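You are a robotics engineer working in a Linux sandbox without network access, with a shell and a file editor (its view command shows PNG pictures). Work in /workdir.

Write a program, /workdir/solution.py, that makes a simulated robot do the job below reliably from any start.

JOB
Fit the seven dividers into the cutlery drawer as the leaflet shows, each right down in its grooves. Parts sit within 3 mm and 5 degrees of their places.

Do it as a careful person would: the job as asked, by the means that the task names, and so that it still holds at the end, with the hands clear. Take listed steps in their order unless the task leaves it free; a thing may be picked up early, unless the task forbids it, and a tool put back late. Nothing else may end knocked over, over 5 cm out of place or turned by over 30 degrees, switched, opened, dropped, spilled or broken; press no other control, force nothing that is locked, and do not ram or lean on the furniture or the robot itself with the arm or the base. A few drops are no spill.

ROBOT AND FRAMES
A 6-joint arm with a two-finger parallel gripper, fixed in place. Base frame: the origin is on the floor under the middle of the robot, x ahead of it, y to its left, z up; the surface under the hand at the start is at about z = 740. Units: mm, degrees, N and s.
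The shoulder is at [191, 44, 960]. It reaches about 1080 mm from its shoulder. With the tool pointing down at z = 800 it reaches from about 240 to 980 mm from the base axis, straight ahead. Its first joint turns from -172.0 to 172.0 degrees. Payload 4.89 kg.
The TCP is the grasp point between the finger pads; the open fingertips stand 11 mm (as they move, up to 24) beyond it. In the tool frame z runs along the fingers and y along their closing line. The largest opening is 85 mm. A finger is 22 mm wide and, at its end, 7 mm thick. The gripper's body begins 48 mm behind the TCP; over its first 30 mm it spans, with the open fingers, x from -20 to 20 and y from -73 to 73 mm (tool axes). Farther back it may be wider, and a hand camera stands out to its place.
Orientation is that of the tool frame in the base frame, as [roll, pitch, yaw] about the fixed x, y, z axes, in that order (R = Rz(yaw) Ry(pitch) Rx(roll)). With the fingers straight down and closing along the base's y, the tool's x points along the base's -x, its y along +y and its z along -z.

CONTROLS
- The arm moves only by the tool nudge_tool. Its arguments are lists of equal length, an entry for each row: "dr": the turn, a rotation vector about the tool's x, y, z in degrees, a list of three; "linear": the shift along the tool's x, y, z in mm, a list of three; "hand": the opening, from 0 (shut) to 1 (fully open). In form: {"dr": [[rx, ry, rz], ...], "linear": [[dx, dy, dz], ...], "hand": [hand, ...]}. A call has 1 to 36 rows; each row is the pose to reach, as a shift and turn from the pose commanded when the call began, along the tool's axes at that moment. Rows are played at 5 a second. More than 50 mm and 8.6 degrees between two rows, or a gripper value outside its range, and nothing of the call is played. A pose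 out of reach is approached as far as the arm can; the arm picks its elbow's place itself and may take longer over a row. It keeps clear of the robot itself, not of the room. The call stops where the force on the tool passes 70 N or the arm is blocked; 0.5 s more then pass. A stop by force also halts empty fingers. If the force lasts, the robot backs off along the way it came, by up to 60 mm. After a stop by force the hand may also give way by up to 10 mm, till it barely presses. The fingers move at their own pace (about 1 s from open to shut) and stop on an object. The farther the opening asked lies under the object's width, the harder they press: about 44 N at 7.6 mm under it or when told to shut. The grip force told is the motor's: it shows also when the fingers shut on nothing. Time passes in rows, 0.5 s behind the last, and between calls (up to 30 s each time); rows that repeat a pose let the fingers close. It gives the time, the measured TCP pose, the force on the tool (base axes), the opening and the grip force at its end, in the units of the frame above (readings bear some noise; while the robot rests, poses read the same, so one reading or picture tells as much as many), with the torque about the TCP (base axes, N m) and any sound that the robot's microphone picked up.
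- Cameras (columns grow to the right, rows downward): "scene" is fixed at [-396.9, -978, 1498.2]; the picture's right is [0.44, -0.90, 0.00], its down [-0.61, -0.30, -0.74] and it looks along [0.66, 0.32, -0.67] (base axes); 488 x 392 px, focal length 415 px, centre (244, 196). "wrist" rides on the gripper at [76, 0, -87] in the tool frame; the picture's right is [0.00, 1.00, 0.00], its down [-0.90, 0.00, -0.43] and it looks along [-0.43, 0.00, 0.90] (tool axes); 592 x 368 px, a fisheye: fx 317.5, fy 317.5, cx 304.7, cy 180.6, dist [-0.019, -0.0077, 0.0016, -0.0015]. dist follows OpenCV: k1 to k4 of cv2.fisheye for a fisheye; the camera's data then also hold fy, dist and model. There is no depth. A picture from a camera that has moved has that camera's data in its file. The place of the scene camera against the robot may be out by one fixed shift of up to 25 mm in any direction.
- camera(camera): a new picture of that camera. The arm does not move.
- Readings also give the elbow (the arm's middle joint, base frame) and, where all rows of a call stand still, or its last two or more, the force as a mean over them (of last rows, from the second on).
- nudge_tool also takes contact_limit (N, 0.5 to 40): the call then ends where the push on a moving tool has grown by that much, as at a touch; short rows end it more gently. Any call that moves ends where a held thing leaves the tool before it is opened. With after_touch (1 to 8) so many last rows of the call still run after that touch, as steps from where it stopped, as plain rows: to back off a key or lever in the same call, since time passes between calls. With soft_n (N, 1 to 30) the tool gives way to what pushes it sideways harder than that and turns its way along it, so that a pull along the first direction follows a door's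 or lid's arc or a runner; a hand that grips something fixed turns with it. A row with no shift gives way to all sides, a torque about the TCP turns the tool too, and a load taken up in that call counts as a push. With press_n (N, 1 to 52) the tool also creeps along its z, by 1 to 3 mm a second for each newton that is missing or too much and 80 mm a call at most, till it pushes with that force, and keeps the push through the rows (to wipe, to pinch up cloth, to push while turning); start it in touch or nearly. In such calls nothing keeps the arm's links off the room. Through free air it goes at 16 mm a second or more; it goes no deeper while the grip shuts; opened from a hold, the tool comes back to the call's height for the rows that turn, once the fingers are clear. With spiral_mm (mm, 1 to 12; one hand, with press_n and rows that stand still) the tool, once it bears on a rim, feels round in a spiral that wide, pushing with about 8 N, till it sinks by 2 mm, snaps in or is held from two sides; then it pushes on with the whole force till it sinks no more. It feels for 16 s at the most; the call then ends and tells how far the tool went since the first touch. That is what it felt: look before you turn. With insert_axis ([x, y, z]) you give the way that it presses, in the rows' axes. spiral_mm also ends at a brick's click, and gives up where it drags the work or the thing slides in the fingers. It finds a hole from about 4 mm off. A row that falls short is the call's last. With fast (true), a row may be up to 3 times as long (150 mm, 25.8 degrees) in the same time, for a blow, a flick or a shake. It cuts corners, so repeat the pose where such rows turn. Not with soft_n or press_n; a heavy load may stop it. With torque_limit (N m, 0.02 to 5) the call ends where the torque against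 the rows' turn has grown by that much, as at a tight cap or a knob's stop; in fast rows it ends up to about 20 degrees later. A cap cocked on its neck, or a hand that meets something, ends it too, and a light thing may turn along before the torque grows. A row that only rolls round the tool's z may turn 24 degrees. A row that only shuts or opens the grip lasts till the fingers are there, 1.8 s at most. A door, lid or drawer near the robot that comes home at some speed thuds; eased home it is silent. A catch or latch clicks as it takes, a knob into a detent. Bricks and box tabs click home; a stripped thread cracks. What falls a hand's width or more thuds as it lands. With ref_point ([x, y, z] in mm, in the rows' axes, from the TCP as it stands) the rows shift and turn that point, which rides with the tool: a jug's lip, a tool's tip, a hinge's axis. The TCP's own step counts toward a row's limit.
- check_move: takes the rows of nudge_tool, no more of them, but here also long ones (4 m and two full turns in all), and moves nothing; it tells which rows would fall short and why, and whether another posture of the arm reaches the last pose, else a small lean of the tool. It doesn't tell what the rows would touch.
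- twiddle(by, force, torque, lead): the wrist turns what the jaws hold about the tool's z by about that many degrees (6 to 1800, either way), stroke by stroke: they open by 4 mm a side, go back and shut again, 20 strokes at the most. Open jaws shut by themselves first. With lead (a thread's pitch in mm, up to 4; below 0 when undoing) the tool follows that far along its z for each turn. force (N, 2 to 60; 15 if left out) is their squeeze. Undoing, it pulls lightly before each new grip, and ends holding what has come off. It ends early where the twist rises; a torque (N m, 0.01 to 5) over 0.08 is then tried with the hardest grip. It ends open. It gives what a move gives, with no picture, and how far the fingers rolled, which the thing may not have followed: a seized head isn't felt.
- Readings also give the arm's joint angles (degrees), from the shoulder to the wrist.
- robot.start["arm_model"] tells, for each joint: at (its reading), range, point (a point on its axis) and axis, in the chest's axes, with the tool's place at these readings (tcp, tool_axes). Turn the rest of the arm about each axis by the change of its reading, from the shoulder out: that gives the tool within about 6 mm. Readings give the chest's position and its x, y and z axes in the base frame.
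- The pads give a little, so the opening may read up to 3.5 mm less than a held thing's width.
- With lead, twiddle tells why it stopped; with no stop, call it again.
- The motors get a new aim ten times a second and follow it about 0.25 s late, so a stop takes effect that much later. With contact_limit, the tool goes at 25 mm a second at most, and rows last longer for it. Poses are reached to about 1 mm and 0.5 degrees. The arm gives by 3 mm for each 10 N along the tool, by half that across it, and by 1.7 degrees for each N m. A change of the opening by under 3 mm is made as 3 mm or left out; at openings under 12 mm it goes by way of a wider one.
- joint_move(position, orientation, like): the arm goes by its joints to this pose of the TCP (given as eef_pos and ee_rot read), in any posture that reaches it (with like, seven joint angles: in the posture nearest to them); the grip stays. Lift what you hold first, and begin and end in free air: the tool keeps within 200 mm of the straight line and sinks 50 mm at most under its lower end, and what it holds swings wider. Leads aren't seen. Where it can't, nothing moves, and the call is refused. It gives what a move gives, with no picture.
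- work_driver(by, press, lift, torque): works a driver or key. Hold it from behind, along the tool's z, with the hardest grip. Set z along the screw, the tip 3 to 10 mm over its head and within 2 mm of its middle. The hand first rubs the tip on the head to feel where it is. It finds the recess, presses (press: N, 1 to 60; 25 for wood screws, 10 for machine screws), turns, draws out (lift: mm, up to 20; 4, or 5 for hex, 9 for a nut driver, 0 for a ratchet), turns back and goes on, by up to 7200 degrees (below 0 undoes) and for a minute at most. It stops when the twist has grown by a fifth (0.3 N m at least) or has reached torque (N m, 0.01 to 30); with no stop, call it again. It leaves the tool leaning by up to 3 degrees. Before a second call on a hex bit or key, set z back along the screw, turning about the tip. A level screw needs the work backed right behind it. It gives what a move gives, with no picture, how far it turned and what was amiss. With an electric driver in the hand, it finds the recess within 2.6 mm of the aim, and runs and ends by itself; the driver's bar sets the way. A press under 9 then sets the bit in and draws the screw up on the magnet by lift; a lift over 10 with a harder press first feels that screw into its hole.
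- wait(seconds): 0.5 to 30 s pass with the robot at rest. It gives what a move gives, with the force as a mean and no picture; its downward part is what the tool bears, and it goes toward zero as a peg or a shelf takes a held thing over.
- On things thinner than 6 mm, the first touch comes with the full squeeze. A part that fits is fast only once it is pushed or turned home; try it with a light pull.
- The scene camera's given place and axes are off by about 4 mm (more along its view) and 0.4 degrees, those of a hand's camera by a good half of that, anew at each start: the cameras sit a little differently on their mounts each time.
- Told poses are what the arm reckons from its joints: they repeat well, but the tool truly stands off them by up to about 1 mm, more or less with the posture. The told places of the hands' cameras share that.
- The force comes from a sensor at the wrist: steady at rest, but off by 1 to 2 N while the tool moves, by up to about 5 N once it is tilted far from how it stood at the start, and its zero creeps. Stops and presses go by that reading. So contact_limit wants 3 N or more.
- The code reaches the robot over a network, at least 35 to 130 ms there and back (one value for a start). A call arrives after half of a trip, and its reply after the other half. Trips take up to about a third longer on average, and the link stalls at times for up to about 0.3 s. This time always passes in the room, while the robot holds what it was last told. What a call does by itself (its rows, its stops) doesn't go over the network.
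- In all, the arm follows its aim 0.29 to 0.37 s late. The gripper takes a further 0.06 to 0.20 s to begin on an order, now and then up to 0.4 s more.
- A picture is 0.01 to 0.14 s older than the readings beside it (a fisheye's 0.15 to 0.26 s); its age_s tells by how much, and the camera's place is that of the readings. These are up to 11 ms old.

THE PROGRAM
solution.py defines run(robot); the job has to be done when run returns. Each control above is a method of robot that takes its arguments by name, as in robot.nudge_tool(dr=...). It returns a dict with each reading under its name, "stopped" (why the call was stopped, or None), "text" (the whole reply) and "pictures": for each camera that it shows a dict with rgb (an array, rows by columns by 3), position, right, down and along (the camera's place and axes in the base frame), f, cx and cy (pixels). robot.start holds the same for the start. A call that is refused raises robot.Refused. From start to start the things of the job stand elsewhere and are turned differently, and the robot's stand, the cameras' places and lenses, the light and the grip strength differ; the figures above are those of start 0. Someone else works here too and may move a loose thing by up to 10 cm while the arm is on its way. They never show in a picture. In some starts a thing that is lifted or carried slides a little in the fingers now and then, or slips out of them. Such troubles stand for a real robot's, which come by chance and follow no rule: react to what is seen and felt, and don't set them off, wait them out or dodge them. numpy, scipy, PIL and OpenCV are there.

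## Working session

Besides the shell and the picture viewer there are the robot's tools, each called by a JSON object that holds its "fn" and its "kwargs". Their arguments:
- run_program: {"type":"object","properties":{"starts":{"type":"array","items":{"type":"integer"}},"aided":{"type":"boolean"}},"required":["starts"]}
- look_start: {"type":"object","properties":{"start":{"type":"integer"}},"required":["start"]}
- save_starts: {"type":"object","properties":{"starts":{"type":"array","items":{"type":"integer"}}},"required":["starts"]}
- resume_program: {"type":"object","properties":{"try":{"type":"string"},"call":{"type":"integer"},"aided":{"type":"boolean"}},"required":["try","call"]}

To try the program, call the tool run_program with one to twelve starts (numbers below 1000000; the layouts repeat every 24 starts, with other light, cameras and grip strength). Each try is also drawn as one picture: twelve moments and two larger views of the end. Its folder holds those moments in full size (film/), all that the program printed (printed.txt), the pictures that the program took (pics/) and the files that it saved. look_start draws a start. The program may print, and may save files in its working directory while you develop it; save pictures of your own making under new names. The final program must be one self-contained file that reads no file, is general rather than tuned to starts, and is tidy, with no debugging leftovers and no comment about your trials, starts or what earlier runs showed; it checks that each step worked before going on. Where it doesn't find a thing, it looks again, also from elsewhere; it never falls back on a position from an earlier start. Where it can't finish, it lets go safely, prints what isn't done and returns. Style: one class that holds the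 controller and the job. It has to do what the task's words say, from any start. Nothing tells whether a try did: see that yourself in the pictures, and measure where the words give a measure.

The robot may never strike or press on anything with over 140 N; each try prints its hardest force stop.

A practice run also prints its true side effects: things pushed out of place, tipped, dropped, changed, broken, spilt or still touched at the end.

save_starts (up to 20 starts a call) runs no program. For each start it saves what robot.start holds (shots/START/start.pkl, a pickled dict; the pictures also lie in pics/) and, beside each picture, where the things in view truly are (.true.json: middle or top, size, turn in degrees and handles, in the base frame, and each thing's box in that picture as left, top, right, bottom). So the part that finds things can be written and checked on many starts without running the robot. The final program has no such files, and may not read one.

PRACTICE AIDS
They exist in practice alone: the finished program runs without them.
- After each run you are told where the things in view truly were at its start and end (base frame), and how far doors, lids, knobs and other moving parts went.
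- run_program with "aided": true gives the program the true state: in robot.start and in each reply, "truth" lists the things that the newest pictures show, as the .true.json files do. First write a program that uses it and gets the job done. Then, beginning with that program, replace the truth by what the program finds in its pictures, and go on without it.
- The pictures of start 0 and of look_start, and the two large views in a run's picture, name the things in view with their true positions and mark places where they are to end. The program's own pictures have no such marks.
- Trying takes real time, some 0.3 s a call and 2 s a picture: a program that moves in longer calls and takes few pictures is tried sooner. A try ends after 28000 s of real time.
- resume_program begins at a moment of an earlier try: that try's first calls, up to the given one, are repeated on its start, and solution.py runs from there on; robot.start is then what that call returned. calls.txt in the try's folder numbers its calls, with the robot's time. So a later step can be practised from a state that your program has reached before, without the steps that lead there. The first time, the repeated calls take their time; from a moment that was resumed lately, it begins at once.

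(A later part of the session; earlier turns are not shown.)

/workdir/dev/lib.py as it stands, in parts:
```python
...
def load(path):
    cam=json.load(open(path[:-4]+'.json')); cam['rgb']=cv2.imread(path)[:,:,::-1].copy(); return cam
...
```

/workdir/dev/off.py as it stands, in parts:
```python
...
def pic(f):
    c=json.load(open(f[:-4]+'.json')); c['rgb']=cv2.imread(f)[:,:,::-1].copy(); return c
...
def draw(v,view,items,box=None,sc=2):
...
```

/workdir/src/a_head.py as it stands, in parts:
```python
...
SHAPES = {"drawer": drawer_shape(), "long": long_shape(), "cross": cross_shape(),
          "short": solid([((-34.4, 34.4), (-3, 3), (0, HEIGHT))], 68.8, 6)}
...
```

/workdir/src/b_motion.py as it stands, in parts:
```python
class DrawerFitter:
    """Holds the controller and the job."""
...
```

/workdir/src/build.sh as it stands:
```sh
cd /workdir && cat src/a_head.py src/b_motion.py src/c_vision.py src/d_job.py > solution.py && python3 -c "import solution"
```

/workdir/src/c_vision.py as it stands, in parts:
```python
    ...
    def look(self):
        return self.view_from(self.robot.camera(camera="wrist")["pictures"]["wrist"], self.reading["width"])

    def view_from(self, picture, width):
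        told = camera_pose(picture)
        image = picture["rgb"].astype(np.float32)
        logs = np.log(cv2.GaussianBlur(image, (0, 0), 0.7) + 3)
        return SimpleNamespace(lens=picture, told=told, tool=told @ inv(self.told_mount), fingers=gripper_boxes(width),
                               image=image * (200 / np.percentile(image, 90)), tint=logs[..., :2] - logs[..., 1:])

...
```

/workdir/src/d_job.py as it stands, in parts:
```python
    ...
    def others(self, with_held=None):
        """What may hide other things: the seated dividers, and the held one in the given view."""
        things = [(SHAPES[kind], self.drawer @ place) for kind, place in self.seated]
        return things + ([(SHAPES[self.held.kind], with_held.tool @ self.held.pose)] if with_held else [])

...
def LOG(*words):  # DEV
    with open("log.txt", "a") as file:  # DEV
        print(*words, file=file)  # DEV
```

```bash
cd /workdir && cat src/d_job.py; cat dev/sum.py dev/off.py dev/truth.py
```

```text
    # Finding things

    def others(self, with_held=None):
        """What may hide other things: the seated dividers, and the held one in the given view."""
        things = [(SHAPES[kind], self.drawer @ place) for kind, place in self.seated]
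        return things + ([(SHAPES[self.held.kind], with_held.tool @ self.held.pose)] if with_held else [])

    def survey(self):
        """Looks over the bench from above, each time from other places, for the drawer and the loose dividers."""
        scene = self.robot.start["pictures"]["scene"]
        middle = np.array(scene["position"])
        middle += np.array(scene["along"]) * (TABLE - middle[2]) / scene["along"][2]
        widen, shift = 1 + 0.15 * min(self.surveys, 4), (0, 50, -50)[self.surveys % 3]
        self.surveys += 1
        self.hand = OPEN
        views = []
        for radius, turn in ((500, 40), (500, 15), (500, -10), (600, -30), (790, -33), (790, -15), (700, 30)):
            bearing = heading(middle - ARM_BASE) + turn * widen
            self.travel(within_reach(unpolar(radius + shift, bearing, SURVEY_HEIGHT, 180, 0, bearing + 180)))
            views.append(self.look())
        if self.cast is None:
            self.cast = np.median([view.tint[::8, ::8] for view in views], axis=(0, 1, 2))
        drawers = self.candidates(views, "drawer", middle, 660, 1, [])
        if not drawers:
            return False
        self.drawer = drawers[0]
        self.loose = []
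        for kind in ("long", "cross", "short"):
            missing = [step[0] for step in LEAFLET].count(kind) - [part[0] for part in self.seated].count(kind)
            taken = [(SHAPES["drawer"], self.drawer)] + [(SHAPES[k], pose) for k, pose in self.loose]
            self.loose += [(kind, pose) for pose in self.candidates(views, kind, middle, 660, missing, taken)]
        return True

    def calibrate(self):
        """Views the drawer from all round, which gives its pose and how the camera really sits on the hand."""
        middle = apply(self.drawer, [0, 0, RIM])
        views = [self.look_at(middle, *view) for view in
                 ((300, 140, 15), (250, 70, 0), (240, 0, 20), (330, 0, 0), (250, -70, 20), (300, -140, 0))]
        before = self.mount_error
        pose, _ = self.measure(views, "drawer", self.drawer, self.others(), 6, 1.5, WAYS["drawer"])
        pose = frame(*pose[:2, 3], TABLE, yaw=heading(pose[:, 0]))
        pose, share = self.fit(views, SHAPES["drawer"], pose, self.others(), (5, 5, 1e-4, 1e-4, 1e-4, 3),
                               mount=MOUNT, reaches=(7, 5, 3, 2, 1.5, 1.5))
        shares = [self.fit([view], SHAPES["drawer"], pose, self.others(), [1e-3] * 6, reaches=(1.5,))[1] for view in views]
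        LOG("calibrated", np.round(untwist(self.mount_error), 2), np.round(pose[:3, 3], 1), np.round(shares, 2))  # DEV
        if min(shares) < 0.45:
            self.mount_error = before
            return False
        self.drawer = pose
        return True

    def find_drawer(self):
        """Looks for the drawer round its last place, with or without a divider in the hand."""
        middle = apply(self.drawer, [0, 0, RIM])
        for distance, spins in ((330, (-25, 25)), (380, (-60, 0, 60))):
            views = [self.look_at(middle, distance, spin, 0) for spin in spins]
            for pose in self.candidates(views, "drawer", middle, 440, 1, []):
                self.drawer = pose
                return True
        return False

    def check_drawer(self, view, shift):
        """Measures the drawer anew. Returns whether it is still about where it was."""
        pose, share = self.measure([view], "drawer", self.drawer, self.others(self.held and view), shift, shift / 4)
        LOG("  drawer moved", np.round(untwist(inv(self.drawer) @ pose), 2))  # DEV
        if share > 0.45:
            self.drawer = pose
        return share > 0.45

    def check_held(self, view):
        """Measures how the divider lies in the fingers. Returns whether it was seen there."""
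        shape, pivot = SHAPES[self.held.kind], apply(inv(self.held.pose), [0, 0, 8])
        pose = view.tool @ self.held.pose
        slid = self.search([view], shape, pose, [], (np.arange(-12, 12.1, 0.5), 0, np.arange(-12, 4.1, 1), 0,
                                                     np.arange(-12, 12.1, 1), 0), pivot)
        (kept, kept_share), (slid, slid_share) = (self.fit([view], shape, start, [], IN_HAND, pivot)
                                                  for start in (pose, slid))
        pose, share = (slid, slid_share) if slid_share > kept_share + 0.08 else (kept, kept_share)
        LOG("  held", round(kept_share, 2), round(slid_share, 2), np.round(untwist(inv(frame(*pivot)) @ inv(view.tool @ self.held.pose) @ pose @ frame(*pivot)), 2), self.reading["width"])  # DEV
        if share > 0.3:
            self.held.pose = inv(view.tool) @ pose
        return share > 0.3

    # Handling a divider

    def places(self, kind, place):
        """The poses in which a divider sits at its place; those that are alike at both ends have two."""
        return [self.drawer @ place @ frame(yaw=way) for way in ((0,) if kind == "long" else (0, 180))]

    def choose_grip(self, kind, pose, place):
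        """The tool's pose in the divider's frame: upright and near the middle as far as the arm's reach allows."""
        best = None
        for (rank, along), way, lean in product(enumerate(GRIP_POINTS[kind]), (0, 180), (0, -8, -15, -22, -29)):
            grip = frame(along, 0, GRIP_HEIGHT, roll=180, yaw=way) @ frame(pitch=lean)
            if kind == "cross" and (along > 0) != (way == 0):
                continue
            ends = [[raised(part @ grip, rise) for rise in (0, 75)] for part in [pose] + self.places(kind, place)]
            fine = [all(map(reachable, end)) for end in ends]
            cost = rank // 2 - lean / 3 + abs(posture(ends[0][0])[2]) / 200
            if fine[0] and any(fine[1:]) and (best is None or cost < best[0]):
                best = cost, grip

    def holds(self):
        return self.held is not None and -3.5 < self.reading["width"] - SHAPES[self.held.kind].thickness < 2

    def pick(self, kind, pose, place):
        """Takes a standing divider by its faces and lifts it. Returns whether it is in the hand."""
        self.hand = AJAR
        others = [(SHAPES[k], p) for k, p in self.loose if p is not pose]
        for _ in range(3):
            grip = self.choose_grip(kind, pose, place)
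            if grip is None or not self.travel(raised(pose @ grip, 75)):
                return False
            seen, share = self.measure([self.look()], kind, pose, others, 6, 1 + 300 / SHAPES[kind].length, WAYS[kind])
            change, pose = untwist(inv(pose) @ seen), seen
            LOG("  pick", kind, np.round(change, 1), "grip", np.round(grip[0, 3]), np.round(polar(pose @ grip)))  # DEV
            if share < 0.35:
                return False
            if abs(change[5]) < 90:
                break
        if not (self.move(raised(pose @ grip, 35), rest=0) and self.move(pose @ grip, step=8, contact_limit=12)):
            return False
        self.grip(SHUT)
        # The pads square the divider up between them; along them it stays where it stood.
        x, _, z, _, pitch, _ = untwist(inv(pose @ grip) @ self.tool())
        self.held = SimpleNamespace(kind=kind, pose=inv(grip @ frame(x, 0, z, pitch=pitch)))
        if not self.holds():
            return False
        self.check_held(self.look())
        start = self.aim
        return (self.move(raised(start, 20), step=7, rest=0) and self.move(raised(start, 75), step=25)
                and self.holds() and self.check_held(self.look()))

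    def tool_for(self, place):
        """The tool's pose that seats the held divider."""
        poses = [pose @ inv(self.held.pose) for pose in self.places(self.held.kind, place)]
        return min(poses, key=lambda pose: (not reachable(at_height(pose, CARRY_HEIGHT)),
                                            abs(posture(pose)[2] - posture(self.aim)[2])))

    def carry(self, place):
        """Brings the held divider above its place. It is turned on the robot's side, away from the leaflet."""
        start, goal = (polar(within_reach(at_height(pose, CARRY_HEIGHT))) for pose in (self.aim, self.tool_for(place)))
        sweep = SHAPES[self.held.kind].length / 2 + abs(inv(self.held.pose)[0, 3])
        radius = max(430, polar(self.drawer)[0] + 120 - sweep)
        drawn_in = np.r_[min(start[0], radius), 0.6 * start[1] + 0.4 * goal[1], start[2:]]
        turned = np.r_[min(goal[0], radius), goal[1:]]
        return self.move(*[within_reach(unpolar(*stop)) for stop in (start, drawn_in, turned, goal)], step=35)

    def line_up(self, place):
        """Comes down to just above the grooves, measuring divider and drawer in the same pictures."""
        for rise, shift in ((None, 10), (RIM - FLOOR + 8, 3)):
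            if rise and not self.move(at_height(self.tool_for(place), self.aim[2, 3]), raised(self.tool_for(place), rise), step=20):
                return False
            view = self.look()
            if not (self.holds() and self.check_held(view)):
                return False
            if not self.check_drawer(view, shift):
                self.find_drawer()
                return False
        return True

    def lower(self, place):
        """Lets the divider down its grooves, giving way sideways and circling where it catches."""
        seat, tare, shift, catches = self.tool_for(place), self.force(), np.zeros(3), 0
        for rise in (50, 47, 45, 43, 41, 38, 32, 25, 22, 19, 13, 6):
            for radius in (0, 1.0, 1.8, 2.6):
                pose = frame(*shift) @ raised(seat, rise)
                circle = [frame(radius * np.cos(a), radius * np.sin(a)) @ pose for a in np.arange(9) * np.pi / 4]
                if not (self.play(circle + [pose] * 4) if radius else self.move(pose, step=3, rest=4)):
                    return False
                push = self.force() - tare
                LOG("    ", rise, radius, "F", np.round(self.drawer[:3, :3].T @ push, 1), "T", np.round(self.drawer[:3, :3].T @ self.reading["ft_torque"], 2), "at", np.round((inv(self.drawer) @ self.tool() @ self.held.pose)[:3, 3] - place[:3, 3], 1))  # DEV
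                if norm(push[:2]) > 0.9:
                    shift[:2] += np.clip(0.3 * push[:2], -0.8, 0.8)
                if push[2] < (1.3 if rise > 35 else 3):
                    break
            else:
                return False
            catches += radius > 0
            if catches > 3:
                return False
        for rise in np.arange(2, -9, -1.5):
            if not self.move(frame(*shift) @ raised(seat, rise), step=2):
                return False
            if (self.force() - tare)[2] > 6:
                break
        left = self.tool()[2, 3] - seat[2, 3]
        LOG("  seated", round(left, 1), np.round(self.force() - tare, 1))  # DEV
        return left < 3

    def let_go(self):
        self.grip(AJAR)
        self.held = None
        self.move(raised(self.aim, 35), step=12, rest=0)

    def fit_divider(self, kind, place):
        for _ in range(4):
            poses = [pose for k, pose in self.loose if k == kind]
            pose = min(poses, key=lambda pose: polar(pose)[0], default=None)
            if pose is None or not self.pick(kind, pose, place):
                LOG("PICK FAILED")  # DEV
                if self.held:
                    self.let_go()
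                    return False  # DEV
                self.survey()
                continue
            self.loose = [part for part in self.loose if part[1] is not pose]
            for _ in range(5):
                if not self.holds():
                    break
                if self.carry(place) and self.line_up(place) and self.lower(place):
                    self.let_go()
                    self.seated.append((kind, place))
                    return True
                LOG("INSERT FAILED")  # DEV
                self.move(raised(self.aim, 55), step=8)
            self.let_go()
            return False  # DEV
            self.survey()
        return False

    def run(self):
        if not any(self.survey() and self.calibrate() for _ in range(4)):
            print("Not done: the drawer was not found.")
            return
        for kind, x, y, turn in LEAFLET:
            LOG("=====", kind, x, y, self.reading["clock"])  # DEV
            if not self.fit_divider(kind, frame(x, y, FLOOR, yaw=turn)):
                print("Not done:", kind)
                self.survey()  # DEV
                break
        self.hand = OPEN
        self.look_at(apply(self.drawer, [0, 0, RIM]), 300, 0, 15)


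def run(robot):
    DrawerFitter(robot).run()


def LOG(*words):  # DEV
    with open("log.txt", "a") as file:  # DEV
        print(*words, file=file)  # DEV
import sys,glob,re
# short digest of the logs of one run number
for d in sorted(glob.glob('/workdir/runs/%s_*'%sys.argv[1])):
    o=d.split('_')[-1]+':'
    try: L=open(d+'/log.txt').read().split('\n')
    except FileNotFoundError: print(o,'no log'); continue
    for l in L:
        w=l.split()
        if l.startswith('====='): o+='\n   %s'%w[1][0].upper()
        elif l.startswith('calibrated'): o+=' cal'+l[l.rindex('['):]
        elif l.startswith('     ') and w[1]!='0': o+=' w%s/%s'%(w[0],w[1])
        elif l.startswith('     6 0'): o+=' at'+re.sub(r'\s+',' ',l[l.rindex('['):])
        elif l.startswith('  seated'): o+=' s'+w[1]
        elif l.startswith('  held'):
            v=[float(x) for x in l[l.index('[')+1:l.index(']')].split()]
            if max(map(abs,v))>1.2 or max(float(w[1]),float(w[2]))<.45: o+=' held(%s %s x%.1f z%.1f p%.1f)'%(w[1],w[2],v[0],v[2],v[4])
        elif l.startswith('  drawer moved'):
            v=[float(x) for x in l[l.index('[')+1:l.index(']')].split()]
            if max(map(abs,v))>1.5: o+=' drawer(%.1f %.1f %.1f)'%(v[0],v[1],v[5])
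        elif l[:1].isupper(): o+=' <'+l[:60]+'>'
    print(o.replace('\n   ',' | ') if len(sys.argv)>2 else o)
import sys,glob,json,time; sys.path.insert(0,'/workdir/dev')
import numpy as np, cv2
from truth import layout
sys.path.insert(0,'/workdir'); import solution; from solution import *
solution.LOG=lambda *a:None
def pic(f):
    c=json.load(open(f[:-4]+'.json')); c['rgb']=cv2.imread(f)[:,:,::-1].copy(); return c
def mk():
    v=DrawerFitter.__new__(DrawerFitter); v.mount_error=np.eye(4); v.seated=[]; v.held=None; v.cast=np.zeros(2)
    m=np.eye(4); a=np.array([-0.4286,0,0.9035]); r=np.array([0,1.,0]); m[:3,:3]=np.c_[r,np.cross(a,r),a]; m[:3,3]=[76,0,-86.6]; v.told_mount=m
    return v
def draw(v,view,items,box=None,sc=2):
    im=cv2.resize(np.clip(view.image,0,255).astype(np.uint8)[:,:,::-1],None,fx=sc,fy=sc,interpolation=cv2.INTER_CUBIC)
    cam=view.told@v.mount_error
    for i,(shape,pose) in enumerate(items):
        seen=np.ones(len(shape.points),bool)
        for b,w in [(view.fingers,view.tool)]+[(s.boxes,p) for s,p in items]:
            seen[seen]=~hidden(apply(inv(w)@pose,shape.skin[seen]),apply(inv(w),cam[:3,3]),b)
        for u in project(view.lens,apply(inv(cam)@pose,shape.points[seen])):
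            cv2.circle(im,tuple(int(round(x)) for x in (u+.5)*sc-.5),1,[(0,0,255),(0,255,0),(255,255,0),(255,0,255)][i%4],-1)
    if box: im=im[box[1]*sc:box[3]*sc,box[0]*sc:box[2]*sc]
    return im
np.set_printoptions(suppress=True,precision=2,linewidth=170)
import json,glob,numpy as np
def layout(n):
    T={}
    for f in ('scene','wrist'):
        for t in json.load(open(f'/workdir/shots/{n%24}/pics/000_{f}.true.json'))['things']: T[(t['name'],tuple(t['centre']))]=t
    out=[]
    for t in T.values():
        k=t['name'].split()[0]; c=np.array(t['centre'][:2]); y=t['yaw']
        if k=='cutlery': out.append(('drawer',c+26*np.array([np.cos(np.radians(y)),np.sin(np.radians(y))]),y))
        elif k=='long': out.append((k,c,y))
        elif k in('cross','short'): out.append((k,c,y+90))
    return out
```

```bash
cd /workdir && python3 - <<'E'
import re
p='src/c_vision.py'; s=open(p).read()
s=s.replace('''        return self.view_from(self.robot.camera(camera="wrist")["pictures"]["wrist"], self.reading["width"])
''','''        reply = self.robot.camera(camera="wrist")
        DUMP(self, reply)  # DEV
        return self.view_from(reply["pictures"]["wrist"], self.reading["width"])
''')
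open(p,'w').write(s)
p='src/d_job.py'; s=open(p).read()
s+='''

def DUMP(self, reply):  # DEV
    import pickle, copy  # DEV
    self.count = getattr(self, "count", 0) + 1  # DEV
    LOG("  pic", self.count)  # DEV
    state = {k: copy.deepcopy(v) for k, v in vars(self).items() if k not in ("robot", "reading")}  # DEV
    state["reading"] = {k: v for k, v in self.reading.items() if k != "pictures"}  # DEV
    state["truth"] = reply.get("truth")  # DEV
    with open("states.pkl", "ab") as file:  # DEV
        pickle.dump(state, file)  # DEV
'''
open(p,'w').write(s)
E
sh src/build.sh; ls runs/016_start24 runs/016_start24/pics | head -40; head -c 1500 shots/0/pics/000_wrist.true.json; df -h /workdir | tail -1
```

```text
runs/016_start24:
calls.txt
film
film.png
log.txt
pics
printed.txt
solution.py

runs/016_start24/pics:
000_scene.json
000_scene.png
000_wrist.json
000_wrist.png
002_wrist.json
002_wrist.png
005_wrist.json
005_wrist.png
007_wrist.json
007_wrist.png
010_wrist.json
010_wrist.png
012_wrist.json
012_wrist.png
015_wrist.json
015_wrist.png
017_wrist.json
017_wrist.png
021_wrist.json
021_wrist.png
024_wrist.json
024_wrist.png
026_wrist.json
026_wrist.png
029_wrist.json
029_wrist.png
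031_wrist.json
031_wrist.png
034_wrist.json
034_wrist.png
{"time_s": 0.0, "things": [{"name": "cutlery drawer", "centre": [372.0, -602.0, 787.0], "size": [456.0, 256.0, 95.0], "yaw": -131.0, "tilt": 0, "foot_top_z": [740.0, 835.0], "handles": [[517.0, -436.0, 800.0]], "box": [-7, -60, 285, 301]}, {"name": "long divider", "centre": [167.0, -813.0, 769.0], "size": [385.0, 10.0, 46.0], "yaw": -46.0, "tilt": 0, "foot_top_z": [746.0, 792.0], "box": [-32, -85, 81, 139]}, {"name": "long divider", "centre": [132.0, -846.0, 769.0], "size": [385.0, 10.0, 46.0], "yaw": -46.0, "tilt": 0, "foot_top_z": [746.0, 792.0], "box": [-38, -99, 73, 123]}, {"name": "cross divider", "centre": [57.0, -966.0, 769.0], "size": [6.0, 214.0, 46.0], "yaw": -168.0, "tilt": 0, "foot_top_z": [746.0, 792.0]}, {"name": "short divider", "centre": [551.0, -285.0, 769.0], "size": [6.0, 69.0, 46.0], "yaw": -115.0, "tilt": 0, "foot_top_z": [746.0, 792.0], "box": [329, 250, 360, 303]}, {"name": "short divider", "centre": [650.0, -331.0, 769.0], "size": [6.0, 69.0, 46.0], "yaw": -115.0, "tilt": 0, "foot_top_z": [746.0, 792.0], "box": [299, 297, 322, 341]}, {"name": "short divider", "centre": [528.0, -333.0, 769.0], "size": [6.0, 69.0, 46.0], "yaw": -115.0, "tilt": 0, "foot_top_z": [746.0, 792.0], "box": [296, 237, 323, 292]}, {"name": "short divider", "centre": [627.0, -380.0, 769.0], "size": [6.0, 69.0, 46.0], "yaw": -115.0, "tilt": 0, "foot_top_z": [746.0, 792.0], "box": [267, 288, 290, 334]}, {"name": "divider rack", "centre": [589.0, -332.0, 749.0], "size": [90.0, 190.0,/dev/vda        252G  1.7G   80G   3% /
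```

{"fn": "run_program", "kwargs": {"starts": [28,29,30,31,32,33,34,35], "aided": true}}

```text
start 28: the program ran to its end; ended at 353 s after 177 calls; force stops 0; side effects: none; picture: runs/017_start28/film.png
truly, at the start (base frame, mm): cutlery drawer middle [247.0, -558.0, 787.0], turned 43.0 degrees; long divider middle [74.0, -823.0, 769.0], turned -48.0 degrees; long divider middle [38.0, -855.0, 769.0], turned -48.0 degrees; cross divider middle [-62.0, -869.0, 769.0], turned -134.0 degrees; short divider middle [435.0, -209.0, 769.0], turned -154.0 degrees; short divider middle [483.0, -308.0, 769.0], turned -154.0 degrees; short divider middle [387.0, -233.0, 769.0], turned -154.0 degrees; short divider middle [434.0, -332.0, 769.0], turned -154.0 degrees
truly, at the end (base frame, mm): cutlery drawer middle [247.0, -558.0, 787.0], turned 43.0 degrees; long divider middle [242.0, -513.0, 775.0], turned 44.0 degrees; long divider middle [285.0, -569.0, 799.0], turned 44.0 degrees; cross divider middle [-62.0, -869.0, 769.0], turned -134.0 degrees; short divider middle [435.0, -209.0, 769.0], turned -154.0 degrees; short divider middle [483.0, -308.0, 769.0], turned -154.0 degrees; short divider middle [387.0, -233.0, 769.0], turned -154.0 degrees; short divider middle [434.0, -332.0, 769.0], turned -154.0 degrees; leaflet middle [532.0, -818.0, 873.0], turned -138.0 degrees; divider rack middle [56.0, -838.0, 749.0], turned -138.0 degrees; divider rack middle [435.0, -270.0, 749.0], turned -154.0 degrees
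Not done: long

start 29: the program ran to its end; ended at 531 s after 271 calls; force stops 0; side effects: none; picture: runs/017_start29/film.png
truly, at the start (base frame, mm): cutlery drawer middle [403.0, -572.0, 787.0], turned -130.0 degrees; long divider middle [222.0, -803.0, 769.0], turned -47.0 degrees; long divider middle [187.0, -835.0, 769.0], turned -47.0 degrees; cross divider middle [102.0, -889.0, 769.0], turned -137.0 degrees; short divider middle [702.0, -334.0, 769.0], turned -146.0 degrees; short divider middle [763.0, -426.0, 769.0], turned -146.0 degrees; short divider middle [657.0, -364.0, 769.0], turned -146.0 degrees; short divider middle [718.0, -456.0, 769.0], turned -146.0 degrees
truly, at the end (base frame, mm): cutlery drawer middle [403.0, -572.0, 787.0], turned -130.0 degrees; long divider middle [413.0, -616.0, 775.0], turned -130.0 degrees; long divider middle [358.0, -568.0, 775.0], turned -130.0 degrees; cross divider middle [341.0, -646.0, 775.0], turned -130.0 degrees; short divider middle [702.0, -334.0, 769.0], turned -146.0 degrees; short divider middle [763.0, -426.0, 769.0], turned -146.0 degrees; short divider middle [543.0, -525.0, 755.0], turned 51.0 degrees; short divider middle [718.0, -456.0, 769.0], turned -146.0 degrees; leaflet middle [599.0, -830.0, 873.0], turned -132.0 degrees; divider rack middle [204.0, -819.0, 749.0], turned -138.0 degrees
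Not done: short

start 30: the program ran to its end; ended at 455 s after 250 calls; force stops 0; side effects: none; picture: runs/017_start30/film.png
truly, at the start (base frame, mm): cutlery drawer middle [245.0, -590.0, 787.0], turned -129.0 degrees; long divider middle [153.0, -889.0, 769.0], turned -44.0 degrees; long divider middle [120.0, -923.0, 769.0], turned -44.0 degrees; cross divider middle [12.0, -917.0, 769.0], turned -135.0 degrees; short divider middle [491.0, -318.0, 769.0], turned -123.0 degrees; short divider middle [583.0, -378.0, 769.0], turned -123.0 degrees; short divider middle [462.0, -363.0, 769.0], turned -123.0 degrees; short divider middle [554.0, -423.0, 769.0], turned -123.0 degrees
truly, at the end (base frame, mm): cutlery drawer middle [245.0, -590.0, 787.0], turned -129.0 degrees; long divider middle [257.0, -633.0, 775.0], turned -130.0 degrees; long divider middle [200.0, -586.0, 775.0], turned -130.0 degrees; cross divider middle [183.0, -663.0, 775.0], turned -129.0 degrees; short divider middle [368.0, -556.0, 775.0], turned -130.0 degrees; short divider middle [273.0, -556.0, 775.0], turned -129.0 degrees; short divider middle [291.0, -649.0, 775.0], turned -130.0 degrees; short divider middle [254.0, -463.0, 775.0], turned -129.0 degrees; leaflet middle [507.0, -724.0, 873.0], turned -135.0 degrees; divider rack middle [136.0, -906.0, 749.0], turned -134.0 degrees; divider rack middle [12.0, -917.0, 749.0], turned -135.0 degrees

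start 31: the program ran to its end; ended at 329 s after 182 calls; force stops 0; side effects: none; picture: runs/017_start31/film.png
truly, at the start (base frame, mm): cutlery drawer middle [282.0, -456.0, 787.0], turned -135.0 degrees; long divider middle [126.0, -727.0, 769.0], turned -46.0 degrees; long divider middle [91.0, -761.0, 769.0], turned -46.0 degrees; cross divider middle [-19.0, -838.0, 769.0], turned -165.0 degrees; short divider middle [565.0, -264.0, 769.0], turned -142.0 degrees; short divider middle [633.0, -350.0, 769.0], turned -142.0 degrees; short divider middle [522.0, -297.0, 769.0], turned -142.0 degrees; short divider middle [591.0, -383.0, 769.0], turned -142.0 degrees; divider rack middle [109.0, -744.0, 749.0], turned -136.0 degrees
truly, at the end (base frame, mm): cutlery drawer middle [282.0, -456.0, 787.0], turned -135.0 degrees; long divider middle [289.0, -500.0, 775.0], turned -135.0 degrees; long divider middle [237.0, -448.0, 775.0], turned -135.0 degrees; cross divider middle [214.0, -523.0, 775.0], turned -135.0 degrees; short divider middle [590.0, -253.0, 753.0], turned 32.0 degrees; short divider middle [633.0, -350.0, 769.0], turned -142.0 degrees; short divider middle [407.0, -435.0, 775.0], turned -135.0 degrees; short divider middle [590.0, -383.0, 769.0], turned -142.0 degrees; divider rack middle [109.0, -744.0, 749.0], turned -136.0 degrees; leaflet middle [606.0, -676.0, 873.0], turned -125.0 degrees; divider rack middle [577.0, -324.0, 749.0], turned -142.0 degrees
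Not done: short

start 32: the program ran to its end; ended at 480 s after 271 calls; force stops 0; side effects: none; picture: runs/017_start32/film.png
truly, at the start (base frame, mm): cutlery drawer middle [443.0, -649.0, 787.0], turned -140.0 degrees; long divider middle [231.0, -848.0, 769.0], turned -45.0 degrees; long divider middle [197.0, -882.0, 769.0], turned -45.0 degrees; cross divider middle [187.0, -990.0, 769.0], turned -126.0 degrees; short divider middle [661.0, -293.0, 769.0], turned -130.0 degrees; short divider middle [745.0, -363.0, 769.0], turned -130.0 degrees; short divider middle [626.0, -334.0, 769.0], turned -130.0 degrees; short divider middle [710.0, -405.0, 769.0], turned -130.0 degrees; divider rack middle [214.0, -865.0, 749.0], turned -135.0 degrees
truly, at the end (base frame, mm): cutlery drawer middle [443.0, -649.0, 787.0], turned -140.0 degrees; long divider middle [446.0, -694.0, 775.0], turned -140.0 degrees; long divider middle [399.0, -637.0, 775.0], turned -140.0 degrees; cross divider middle [369.0, -710.0, 775.0], turned -140.0 degrees; short divider middle [477.0, -715.0, 775.0], turned -140.0 degrees; short divider middle [476.0, -526.0, 775.0], turned -140.0 degrees; short divider middle [570.0, -638.0, 775.0], turned -140.0 degrees; short divider middle [477.0, -621.0, 775.0], turned -140.0 degrees; leaflet middle [715.0, -779.0, 873.0], turned -133.0 degrees; divider rack middle [214.0, -865.0, 749.0], turned -135.0 degrees

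start 33: the program ran to its end; ended at 346 s after 155 calls; force stops 0; side effects: none; picture: runs/017_start33/film.png
truly, at the start (base frame, mm): cutlery drawer middle [283.0, -670.0, 787.0], turned -125.0 degrees; long divider middle [65.0, -870.0, 769.0], turned -51.0 degrees; long divider middle [28.0, -901.0, 769.0], turned -51.0 degrees; cross divider middle [-105.0, -917.0, 769.0], turned -141.0 degrees; short divider middle [500.0, -389.0, 769.0], turned -140.0 degrees; short divider middle [571.0, -472.0, 769.0], turned -140.0 degrees; short divider middle [459.0, -424.0, 769.0], turned -140.0 degrees; short divider middle [530.0, -507.0, 769.0], turned -140.0 degrees; divider rack middle [47.0, -885.0, 749.0], turned -141.0 degrees
truly, at the end (base frame, mm): cutlery drawer middle [283.0, -670.0, 787.0], turned -125.0 degrees; long divider middle [297.0, -716.0, 799.0], turned -125.0 degrees; long divider middle [28.0, -901.0, 769.0], turned -51.0 degrees; cross divider middle [-105.0, -917.0, 769.0], turned -141.0 degrees; short divider middle [500.0, -389.0, 769.0], turned -140.0 degrees; short divider middle [571.0, -472.0, 769.0], turned -140.0 degrees; short divider middle [459.0, -424.0, 769.0], turned -140.0 degrees; short divider middle [530.0, -507.0, 769.0], turned -140.0 degrees; leaflet middle [502.0, -871.0, 873.0], turned -139.0 degrees; divider rack middle [47.0, -886.0, 749.0], turned -141.0 degrees
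Not done: long

start 34: the program ran to its end; ended at 474 s after 257 calls; force stops 0; side effects: none; picture: runs/017_start34/film.png
truly, at the start (base frame, mm): cutlery drawer middle [345.0, -627.0, 787.0], turned 41.0 degrees; long divider middle [147.0, -833.0, 769.0], turned -46.0 degrees; long divider middle [112.0, -866.0, 769.0], turned -46.0 degrees; cross divider middle [-52.0, -859.0, 769.0], turned -104.0 degrees; short divider middle [603.0, -321.0, 769.0], turned -165.0 degrees; short divider middle [632.0, -427.0, 769.0], turned -165.0 degrees; short divider middle [551.0, -335.0, 769.0], turned -165.0 degrees; short divider middle [579.0, -441.0, 769.0], turned -165.0 degrees; divider rack middle [591.0, -381.0, 749.0], turned -165.0 degrees
truly, at the end (base frame, mm): cutlery drawer middle [345.0, -627.0, 787.0], turned 41.0 degrees; long divider middle [341.0, -582.0, 775.0], turned 41.0 degrees; long divider middle [389.0, -638.0, 775.0], turned 41.0 degrees; cross divider middle [417.0, -564.0, 775.0], turned -139.0 degrees; short divider middle [309.0, -561.0, 775.0], turned -140.0 degrees; short divider middle [314.0, -750.0, 775.0], turned -140.0 degrees; short divider middle [218.0, -639.0, 775.0], turned -139.0 degrees; short divider middle [311.0, -656.0, 775.0], turned -139.0 degrees; leaflet middle [549.0, -862.0, 873.0], turned -140.0 degrees; divider rack middle [129.0, -850.0, 749.0], turned -136.0 degrees; divider rack middle [591.0, -381.0, 749.0], turned -165.0 degrees

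start 35: the program ran to its end; ended at 455 s after 252 calls; force stops 0; side effects: none; picture: runs/017_start35/film.png
truly, at the start (base frame, mm): cutlery drawer middle [298.0, -647.0, 787.0], turned -133.0 degrees; long divider middle [108.0, -852.0, 769.0], turned -44.0 degrees; long divider middle [74.0, -886.0, 769.0], turned -44.0 degrees; cross divider middle [-10.0, -915.0, 769.0], turned -132.0 degrees; short divider middle [536.0, -304.0, 769.0], turned -151.0 degrees; short divider middle [589.0, -400.0, 769.0], turned -151.0 degrees; short divider middle [489.0, -330.0, 769.0], turned -151.0 degrees; short divider middle [542.0, -426.0, 769.0], turned -151.0 degrees; divider rack middle [91.0, -869.0, 749.0], turned -134.0 degrees
truly, at the end (base frame, mm): cutlery drawer middle [298.0, -647.0, 787.0], turned -133.0 degrees; long divider middle [307.0, -691.0, 775.0], turned -133.0 degrees; long divider middle [254.0, -641.0, 775.0], turned -133.0 degrees; cross divider middle [232.0, -716.0, 775.0], turned -133.0 degrees; short divider middle [341.0, -709.0, 775.0], turned -133.0 degrees; short divider middle [316.0, -521.0, 775.0], turned -133.0 degrees; short divider middle [423.0, -622.0, 775.0], turned -133.0 degrees; short divider middle [329.0, -615.0, 775.0], turned -133.0 degrees; divider rack middle [91.0, -869.0, 749.0], turned -134.0 degrees; leaflet middle [613.0, -903.0, 873.0], turned -136.0 degrees; divider rack middle [-10.0, -914.0, 749.0], turned -132.0 degrees
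```

```bash
cd /workdir && python3 dev/sum.py 017; cat runs/017_start28/printed.txt | tail -5
```

```text
start28: cal[0.89 0.93 0.93 0.86 0.92 0.95]
   L held(0.32 0.24 x0.0 z-0.1 p-0.2) held(0.43 0.35 x0.1 z-0.1 p-0.1) w47/1.0 w45/1.0 at[ 0.2 -1.1 5.8] s0.1
   L held(0.42 0.36 x0.0 z-0.1 p-0.2) held(0.31 0.2 x0.1 z-0.0 p0.1) held(0.24 0.37 x7.9 z-11.0 p-7.4) at[ 0.3 0.1 11.2] w6/1.0 w6/1.8 w6/2.6 <INSERT FAILED> held(0.33 0.36 x-0.2 z0.1 p-0.3) held(0.28 0.31 x0.0 z0.1 p0.0) <INSERT FAILED> held(0.37 0.31 x0.1 z0.1 p0.1) held(0.32 0.39 x-0.1 z-0.0 p-0.1) at[ 0.7 0.4 11.1] w6/1.0 w6/1.8 w6/2.6 <INSERT FAILED> held(0.34 0.31 x-0.3 z0.3 p-0.4) held(0.34 0.32 x0.0 z0.1 p0.1) at[ 0.6 -0.3 11.3] w6/1.0 w6/1.8 w6/2.6 <INSERT FAILED> held(0.35 0.37 x-0.2 z0.3 p-0.4) held(0.34 0.36 x0.0 z0.1 p0.1) at[ 0.5 0.1 11.4] w6/1.0 w6/1.8 w6/2.6 <INSERT FAILED>
start29: cal[0.83 0.88 0.9  0.87 0.87 0.89]
   L held(0.59 0.67 x2.6 z-3.0 p-1.5) w38/1.0 w13/1.0 w13/1.8 w13/2.6 <INSERT FAILED> held(0.36 0.55 x-8.3 z4.2 p9.5) held(0.53 0.74 x-1.4 z3.9 p-4.0) w50/1.0 w50/1.8 w47/1.0 w45/1.0 w43/1.0 <INSERT FAILED> held(0.43 0.68 x7.5 z-2.2 p-2.2) w45/1.0 at[-0.9 -0.8 5.8] s0.4
   L w45/1.0 at[-1. -0.7 5.9] s-0.0
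   C at[0.5 0. 5.7] s-0.2
   S held(0.71 0.86 x-3.5 z-4.1 p3.0) w32/1.0 w32/1.8 w32/2.6 <INSERT FAILED> w32/1.0 w32/1.8 w32/2.6 <INSERT FAILED> w25/1.0 w25/1.8 w25/2.6 <INSERT FAILED> w25/1.0 w25/1.8 w25/2.6 <INSERT FAILED> w25/1.0 w25/1.8 w25/2.6 <INSERT FAILED>
start30: cal[0.9  0.95 0.93 0.9  0.92 0.95]
   L at[0.2 0.4 5.5] s0.8
   L at[0.1 0.3 5.7] s0.6
   C at[ 0.1 -0.3 5.5] s0.3
   S at[-0.3 0.3 5.7] s-0.4
   S at[0.3 0.4 6.1] s0.5
   S w43/1.0 at[-0.1 0.7 5.3] s0.1
   S at[0. 0.5 5.5] s-0.2
start31: cal[0.87 0.92 0.93 0.9  0.88 0.93]
   L held(0.54 0.7 x-0.1 z-3.2 p-3.4) at[-0.7 -0. 6.2] s2.7
   L w45/1.0 at[-1.7 0.2 6. ] s0.7
   C at[-0.6 -0.3 6.2] s0.4
   S w45/1.0 at[-0.3 -0.4 6.3] s0.8
   S <STOP stopped in row 6: the held thing left the tool; the com> <PICK FAILED>
start32: cal[0.86 0.84 0.9  0.89 0.88 0.87]
   L w43/1.0 at[-0.4 1.9 6.4] s0.4
   L w47/1.0 w47/1.8 w45/1.0 at[-0.3 3. 6.1] s0.5
   C held(0.73 0.82 x-3.3 z-4.0 p-3.1) w43/1.0 w43/1.8 w41/1.0 w41/1.8 at[-0.3 4.2 6.4] s-4.3
   S held(0.48 0.85 x-7.6 z0.2 p-0.9) w43/1.0 at[-0.2 0.5 6.7] s0.0
   S held(0.73 0.47 x-1.2 z-0.1 p-0.3) held(0.56 0.78 x-5.0 z0.0 p-0.2) at[-0.3 0.1 6.7] s0.2
   S held(0.58 0.76 x3.2 z-0.1 p-0.2) at[-0.3 0.5 6.8] s0.1
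   S held(0.49 0.83 x3.0 z0.3 p-1.0) w45/1.0 at[-0.2 0.4 6.6] s0.2
start33: <STOP None .01] | width: 85.2 | grasp_force: 0.0 | joint angl> cal[0.92 0.94 0.92 0.86 0.94 0.93]
   L held(0.63 0.73 x-0.0 z-2.5 p-0.1) w47/1.0 w47/1.8 w43/1.0 w43/1.8 w41/1.0 w41/1.8 w38/1.0 w38/1.8 <INSERT FAILED> held(0.73 0.76 x-0.1 z0.1 p-1.8) w47/1.0 w43/1.0 w41/1.0 w41/1.8 w41/2.6 w38/1.0 w38/1.8 <INSERT FAILED> held(0.77 0.78 x-0.3 z0.1 p-1.8) w47/1.0 w47/1.8 w43/1.0 w43/1.8 w41/1.0 w41/1.8 w38/1.0 w38/1.8 w38/2.6 <INSERT FAILED> held(0.8 0.88 x-0.8 z0.2 p-2.4) w45/1.0 w45/1.8 w45/2.6 w43/1.0 w43/1.8 w41/1.0 w41/1.8 w38/1.0 w38/1.8 <INSERT FAILED> w47/1.0 w41/1.0 w41/1.8 w38/1.0 w38/1.8 w38/2.6 w25/1.0 <INSERT FAILED> <STOP None .01] | width: 85.2 | grasp_force: 0.1 | joint angl>
start34: cal[0.9  0.9  0.95 0.92 0.93 0.92]
   L w43/1.0 at[-0.5 -0.6 6.1] s1.4
   L w43/1.0 at[-0.2 -0.6 6.2] s1.1
   C held(0.72 0.74 x-0.7 z0.2 p1.3) held(0.75 0.64 x0.4 z0.1 p-1.8) at[-0.3 -0.5 6.8] s0.0
   S w47/1.0 at[ 0.7 -0.1 5.4] s0.7
   S at[ 0.4 -0.1 6.3] s1.2
   S at[0.2 0.2 6. ] s1.2
   S w45/1.0 at[0.1 0.4 6.2] s1.3
start35: cal[0.88 0.91 0.9  0.87 0.9  0.92]
   L at[ 0.3 -0.3 5.9] s0.9
   L at[0.1 0.1 5.7] s0.8
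   C at[ 0.2 -0.1 6.2] s0.6
   S at[ 0.5 -0.1 6.2] s0.4
   S at[0. 0. 6.4] s0.2
   S at[0.5 0.4 6.4] s1.0
   S held(0.72 0.81 x-0.7 z0.3 p-2.2) at[0.2 0.2 6.2] s1.2
Not done: long
```

```bash
cd /workdir && cat > dev/st.py <<'E'
from off import *
import pickle
def states(run):
    f=open('/workdir/runs/%s/states.pkl'%run,'rb'); out=[]
    while True:
        try: out.append(pickle.load(f))
        except EOFError: break
    files=sorted(glob.glob('/workdir/runs/%s/pics/*_wrist.png'%run))[1:]
    return out,files
def restore(run,n,cache={}):
    """the fitter as it stood when picture n (from 1) was taken, and that view"""
    if run not in cache: cache[run]=states(run)
    S,F=cache[run]
    v=DrawerFitter.__new__(DrawerFitter); v.__dict__.update(pickle.loads(pickle.dumps(S[n-1])))
    return v,v.view_from(pic(F[n-1]),v.reading['width'])
def items(v,view):
    it=[(SHAPES['drawer'],v.drawer)]+v.others(view if v.held else None)
    return it
E
grep -v '^     ' runs/017_start28/log.txt | sed -n 14,110p | cut -c1-150; ls runs/017_start28/pics/*wrist.png | wc -l
```

```text
  measure cross [0.87]
  candidate cross 0.77 [ -65. -867.] 136
  measure short [0.81]
  candidate short 0.81 [ 432. -330.] 115
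  measure short [0.85]
  candidate short 0.72 [ 481. -307.] 115
  measure short [0.84]
  candidate short 0.54 [ 434. -208.] 116
  measure short [0.87]
  candidate short 0.53 [ 384. -232.] 117
  pic 8
  pic 9
  pic 10
  pic 11
  pic 12
  pic 13
  measure drawer [0.47 0.39]
calibrated [ 1.67  0.26  1.88 -0.07  0.09 -0.41] [ 265.7 -538.7  740. ] [0.89 0.93 0.93 0.86 0.92 0.95]
===== long 0 36.67 51.9
  pic 14
  measure long [0.7  0.69]
  pick long [ 1.9  2.1 -0.4  0.  -0.   0.4] grip 10.0 [829. -89. 789. 180.  -0. 132.]
  pic 15
  held 0.47 0.44 [ 0.76 -0.1   0.39  0.   -0.13 -0.  ] 9.9
  pic 16
  held 0.49 0.37 [ 0.   -0.01  0.1   0.    0.05  0.01] 9.9
  pic 17
  held 0.32 0.24 [ 0.04 -0.06 -0.08  0.   -0.19  0.  ] 9.9
  measure drawer [0.93]
  drawer moved [-0.07  0.26  0.02 -0.   -0.   -0.07]
  pic 18
  held 0.43 0.35 [ 0.05  0.43 -0.1   0.   -0.08 -0.  ] 9.9
  measure drawer [0.94]
  drawer moved [ 0.23  0.07 -0.07  0.   -0.    0.04]
  seated 0.1 [-0.3  1.   6.6]
===== long 0 -36.67 120.8
  pic 19
  measure long [0.82 0.78]
  pick long [ 2.3  1.6 -0.5  0.   0.   0.5] grip 10.0 [861. -91. 789. 180.   0. 132.]
  pic 20
  held 0.47 0.36 [ 0.41 -0.25  0.19  0.   -0.06  0.01] 9.9
  pic 21
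  held 0.42 0.36 [ 0.04 -0.43 -0.1  -0.   -0.19 -0.02] 9.9
  pic 22
  held 0.31 0.2 [ 0.13  0.13 -0.01  0.    0.06 -0.01] 9.9
  measure drawer [0.91]
  drawer moved [-0.48  0.15  0.08 -0.    0.   -0.  ]
  pic 23
  held 0.24 0.37 [  7.87   0.64 -11.01  -0.    -7.4    0.02] 9.9
  measure drawer [0.93]
  drawer moved [-0.3  -0.08  0.04  0.    0.   -0.03]
INSERT FAILED
  pic 24
  held 0.33 0.36 [-0.2   0.05  0.12  0.   -0.28  0.02] 9.9
  measure drawer [0.9]
  drawer moved [ 0.41  0.05  0.02 -0.   -0.    0.  ]
  pic 25
  held 0.28 0.31 [ 0.02  0.02  0.06 -0.    0.03  0.03] 9.9
INSERT FAILED
  pic 26
  held 0.37 0.31 [ 0.07  0.01  0.05 -0.    0.12  0.01] 9.9
  measure drawer [0.89]
  drawer moved [-0.29 -0.04  0.07  0.    0.    0.  ]
  pic 27
  held 0.32 0.39 [-0.06 -0.03 -0.02  0.   -0.07  0.05] 9.9
  measure drawer [0.95]
  drawer moved [ 0.35 -0.16 -0.12  0.    0.   -0.01]
INSERT FAILED
  pic 28
  held 0.34 0.31 [-0.26  0.04  0.27  0.   -0.39  0.03] 9.9
  measure drawer [0.88]
  drawer moved [-0.11  0.04  0.12  0.   -0.    0.01]
  pic 29
  held 0.34 0.32 [ 0.02 -0.03  0.1  -0.    0.07  0.06] 9.9
  measure drawer [0.95]
  drawer moved [-0.11  0.05 -0.14  0.    0.    0.03]
INSERT FAILED
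  pic 30
  held 0.35 0.37 [-0.25  0.05  0.26  0.   -0.42  0.05] 9.9
  measure drawer [0.88]
  drawer moved [ 0.07 -0.01  0.05 -0.   -0.   -0.02]
  pic 31
  held 0.34 0.36 [ 0.02 -0.    0.08 -0.    0.08  0.05] 9.9
  measure drawer [0.94]
  drawer moved [-0.19 -0.07 -0.01  0.    0.   -0.03]
INSERT FAILED
  pic 32
  pic 33
  pic 34
  pic 35
  pic 36
  pic 37
  pic 38
  measure drawer [0.66 0.53]
  candidate drawer 0.85 [ 266. -538.] 43
  measure long [0.25 0.29]
  candidate long 0.32 [ -72. -861.] -44
40
```

```bash
cd /workdir/dev && cat > t4.py <<'E'
from st import *
run=sys.argv[1]; ims=[]
for n in map(int,sys.argv[2:]):
    v,view=restore(run,n)
    it=items(v,view)+[(SHAPES[k],p) for k,p in v.loose]
    a=draw(v,view,it,sc=2); b=draw(v,view,[],sc=2)
    ims.append(np.hstack([b[:,300:900],a[:,300:900]]))
cv2.imwrite('/tmp/a.png',np.vstack(ims))
E
python3 t4.py 017_start28 19 23
```

```text
(no output)
```

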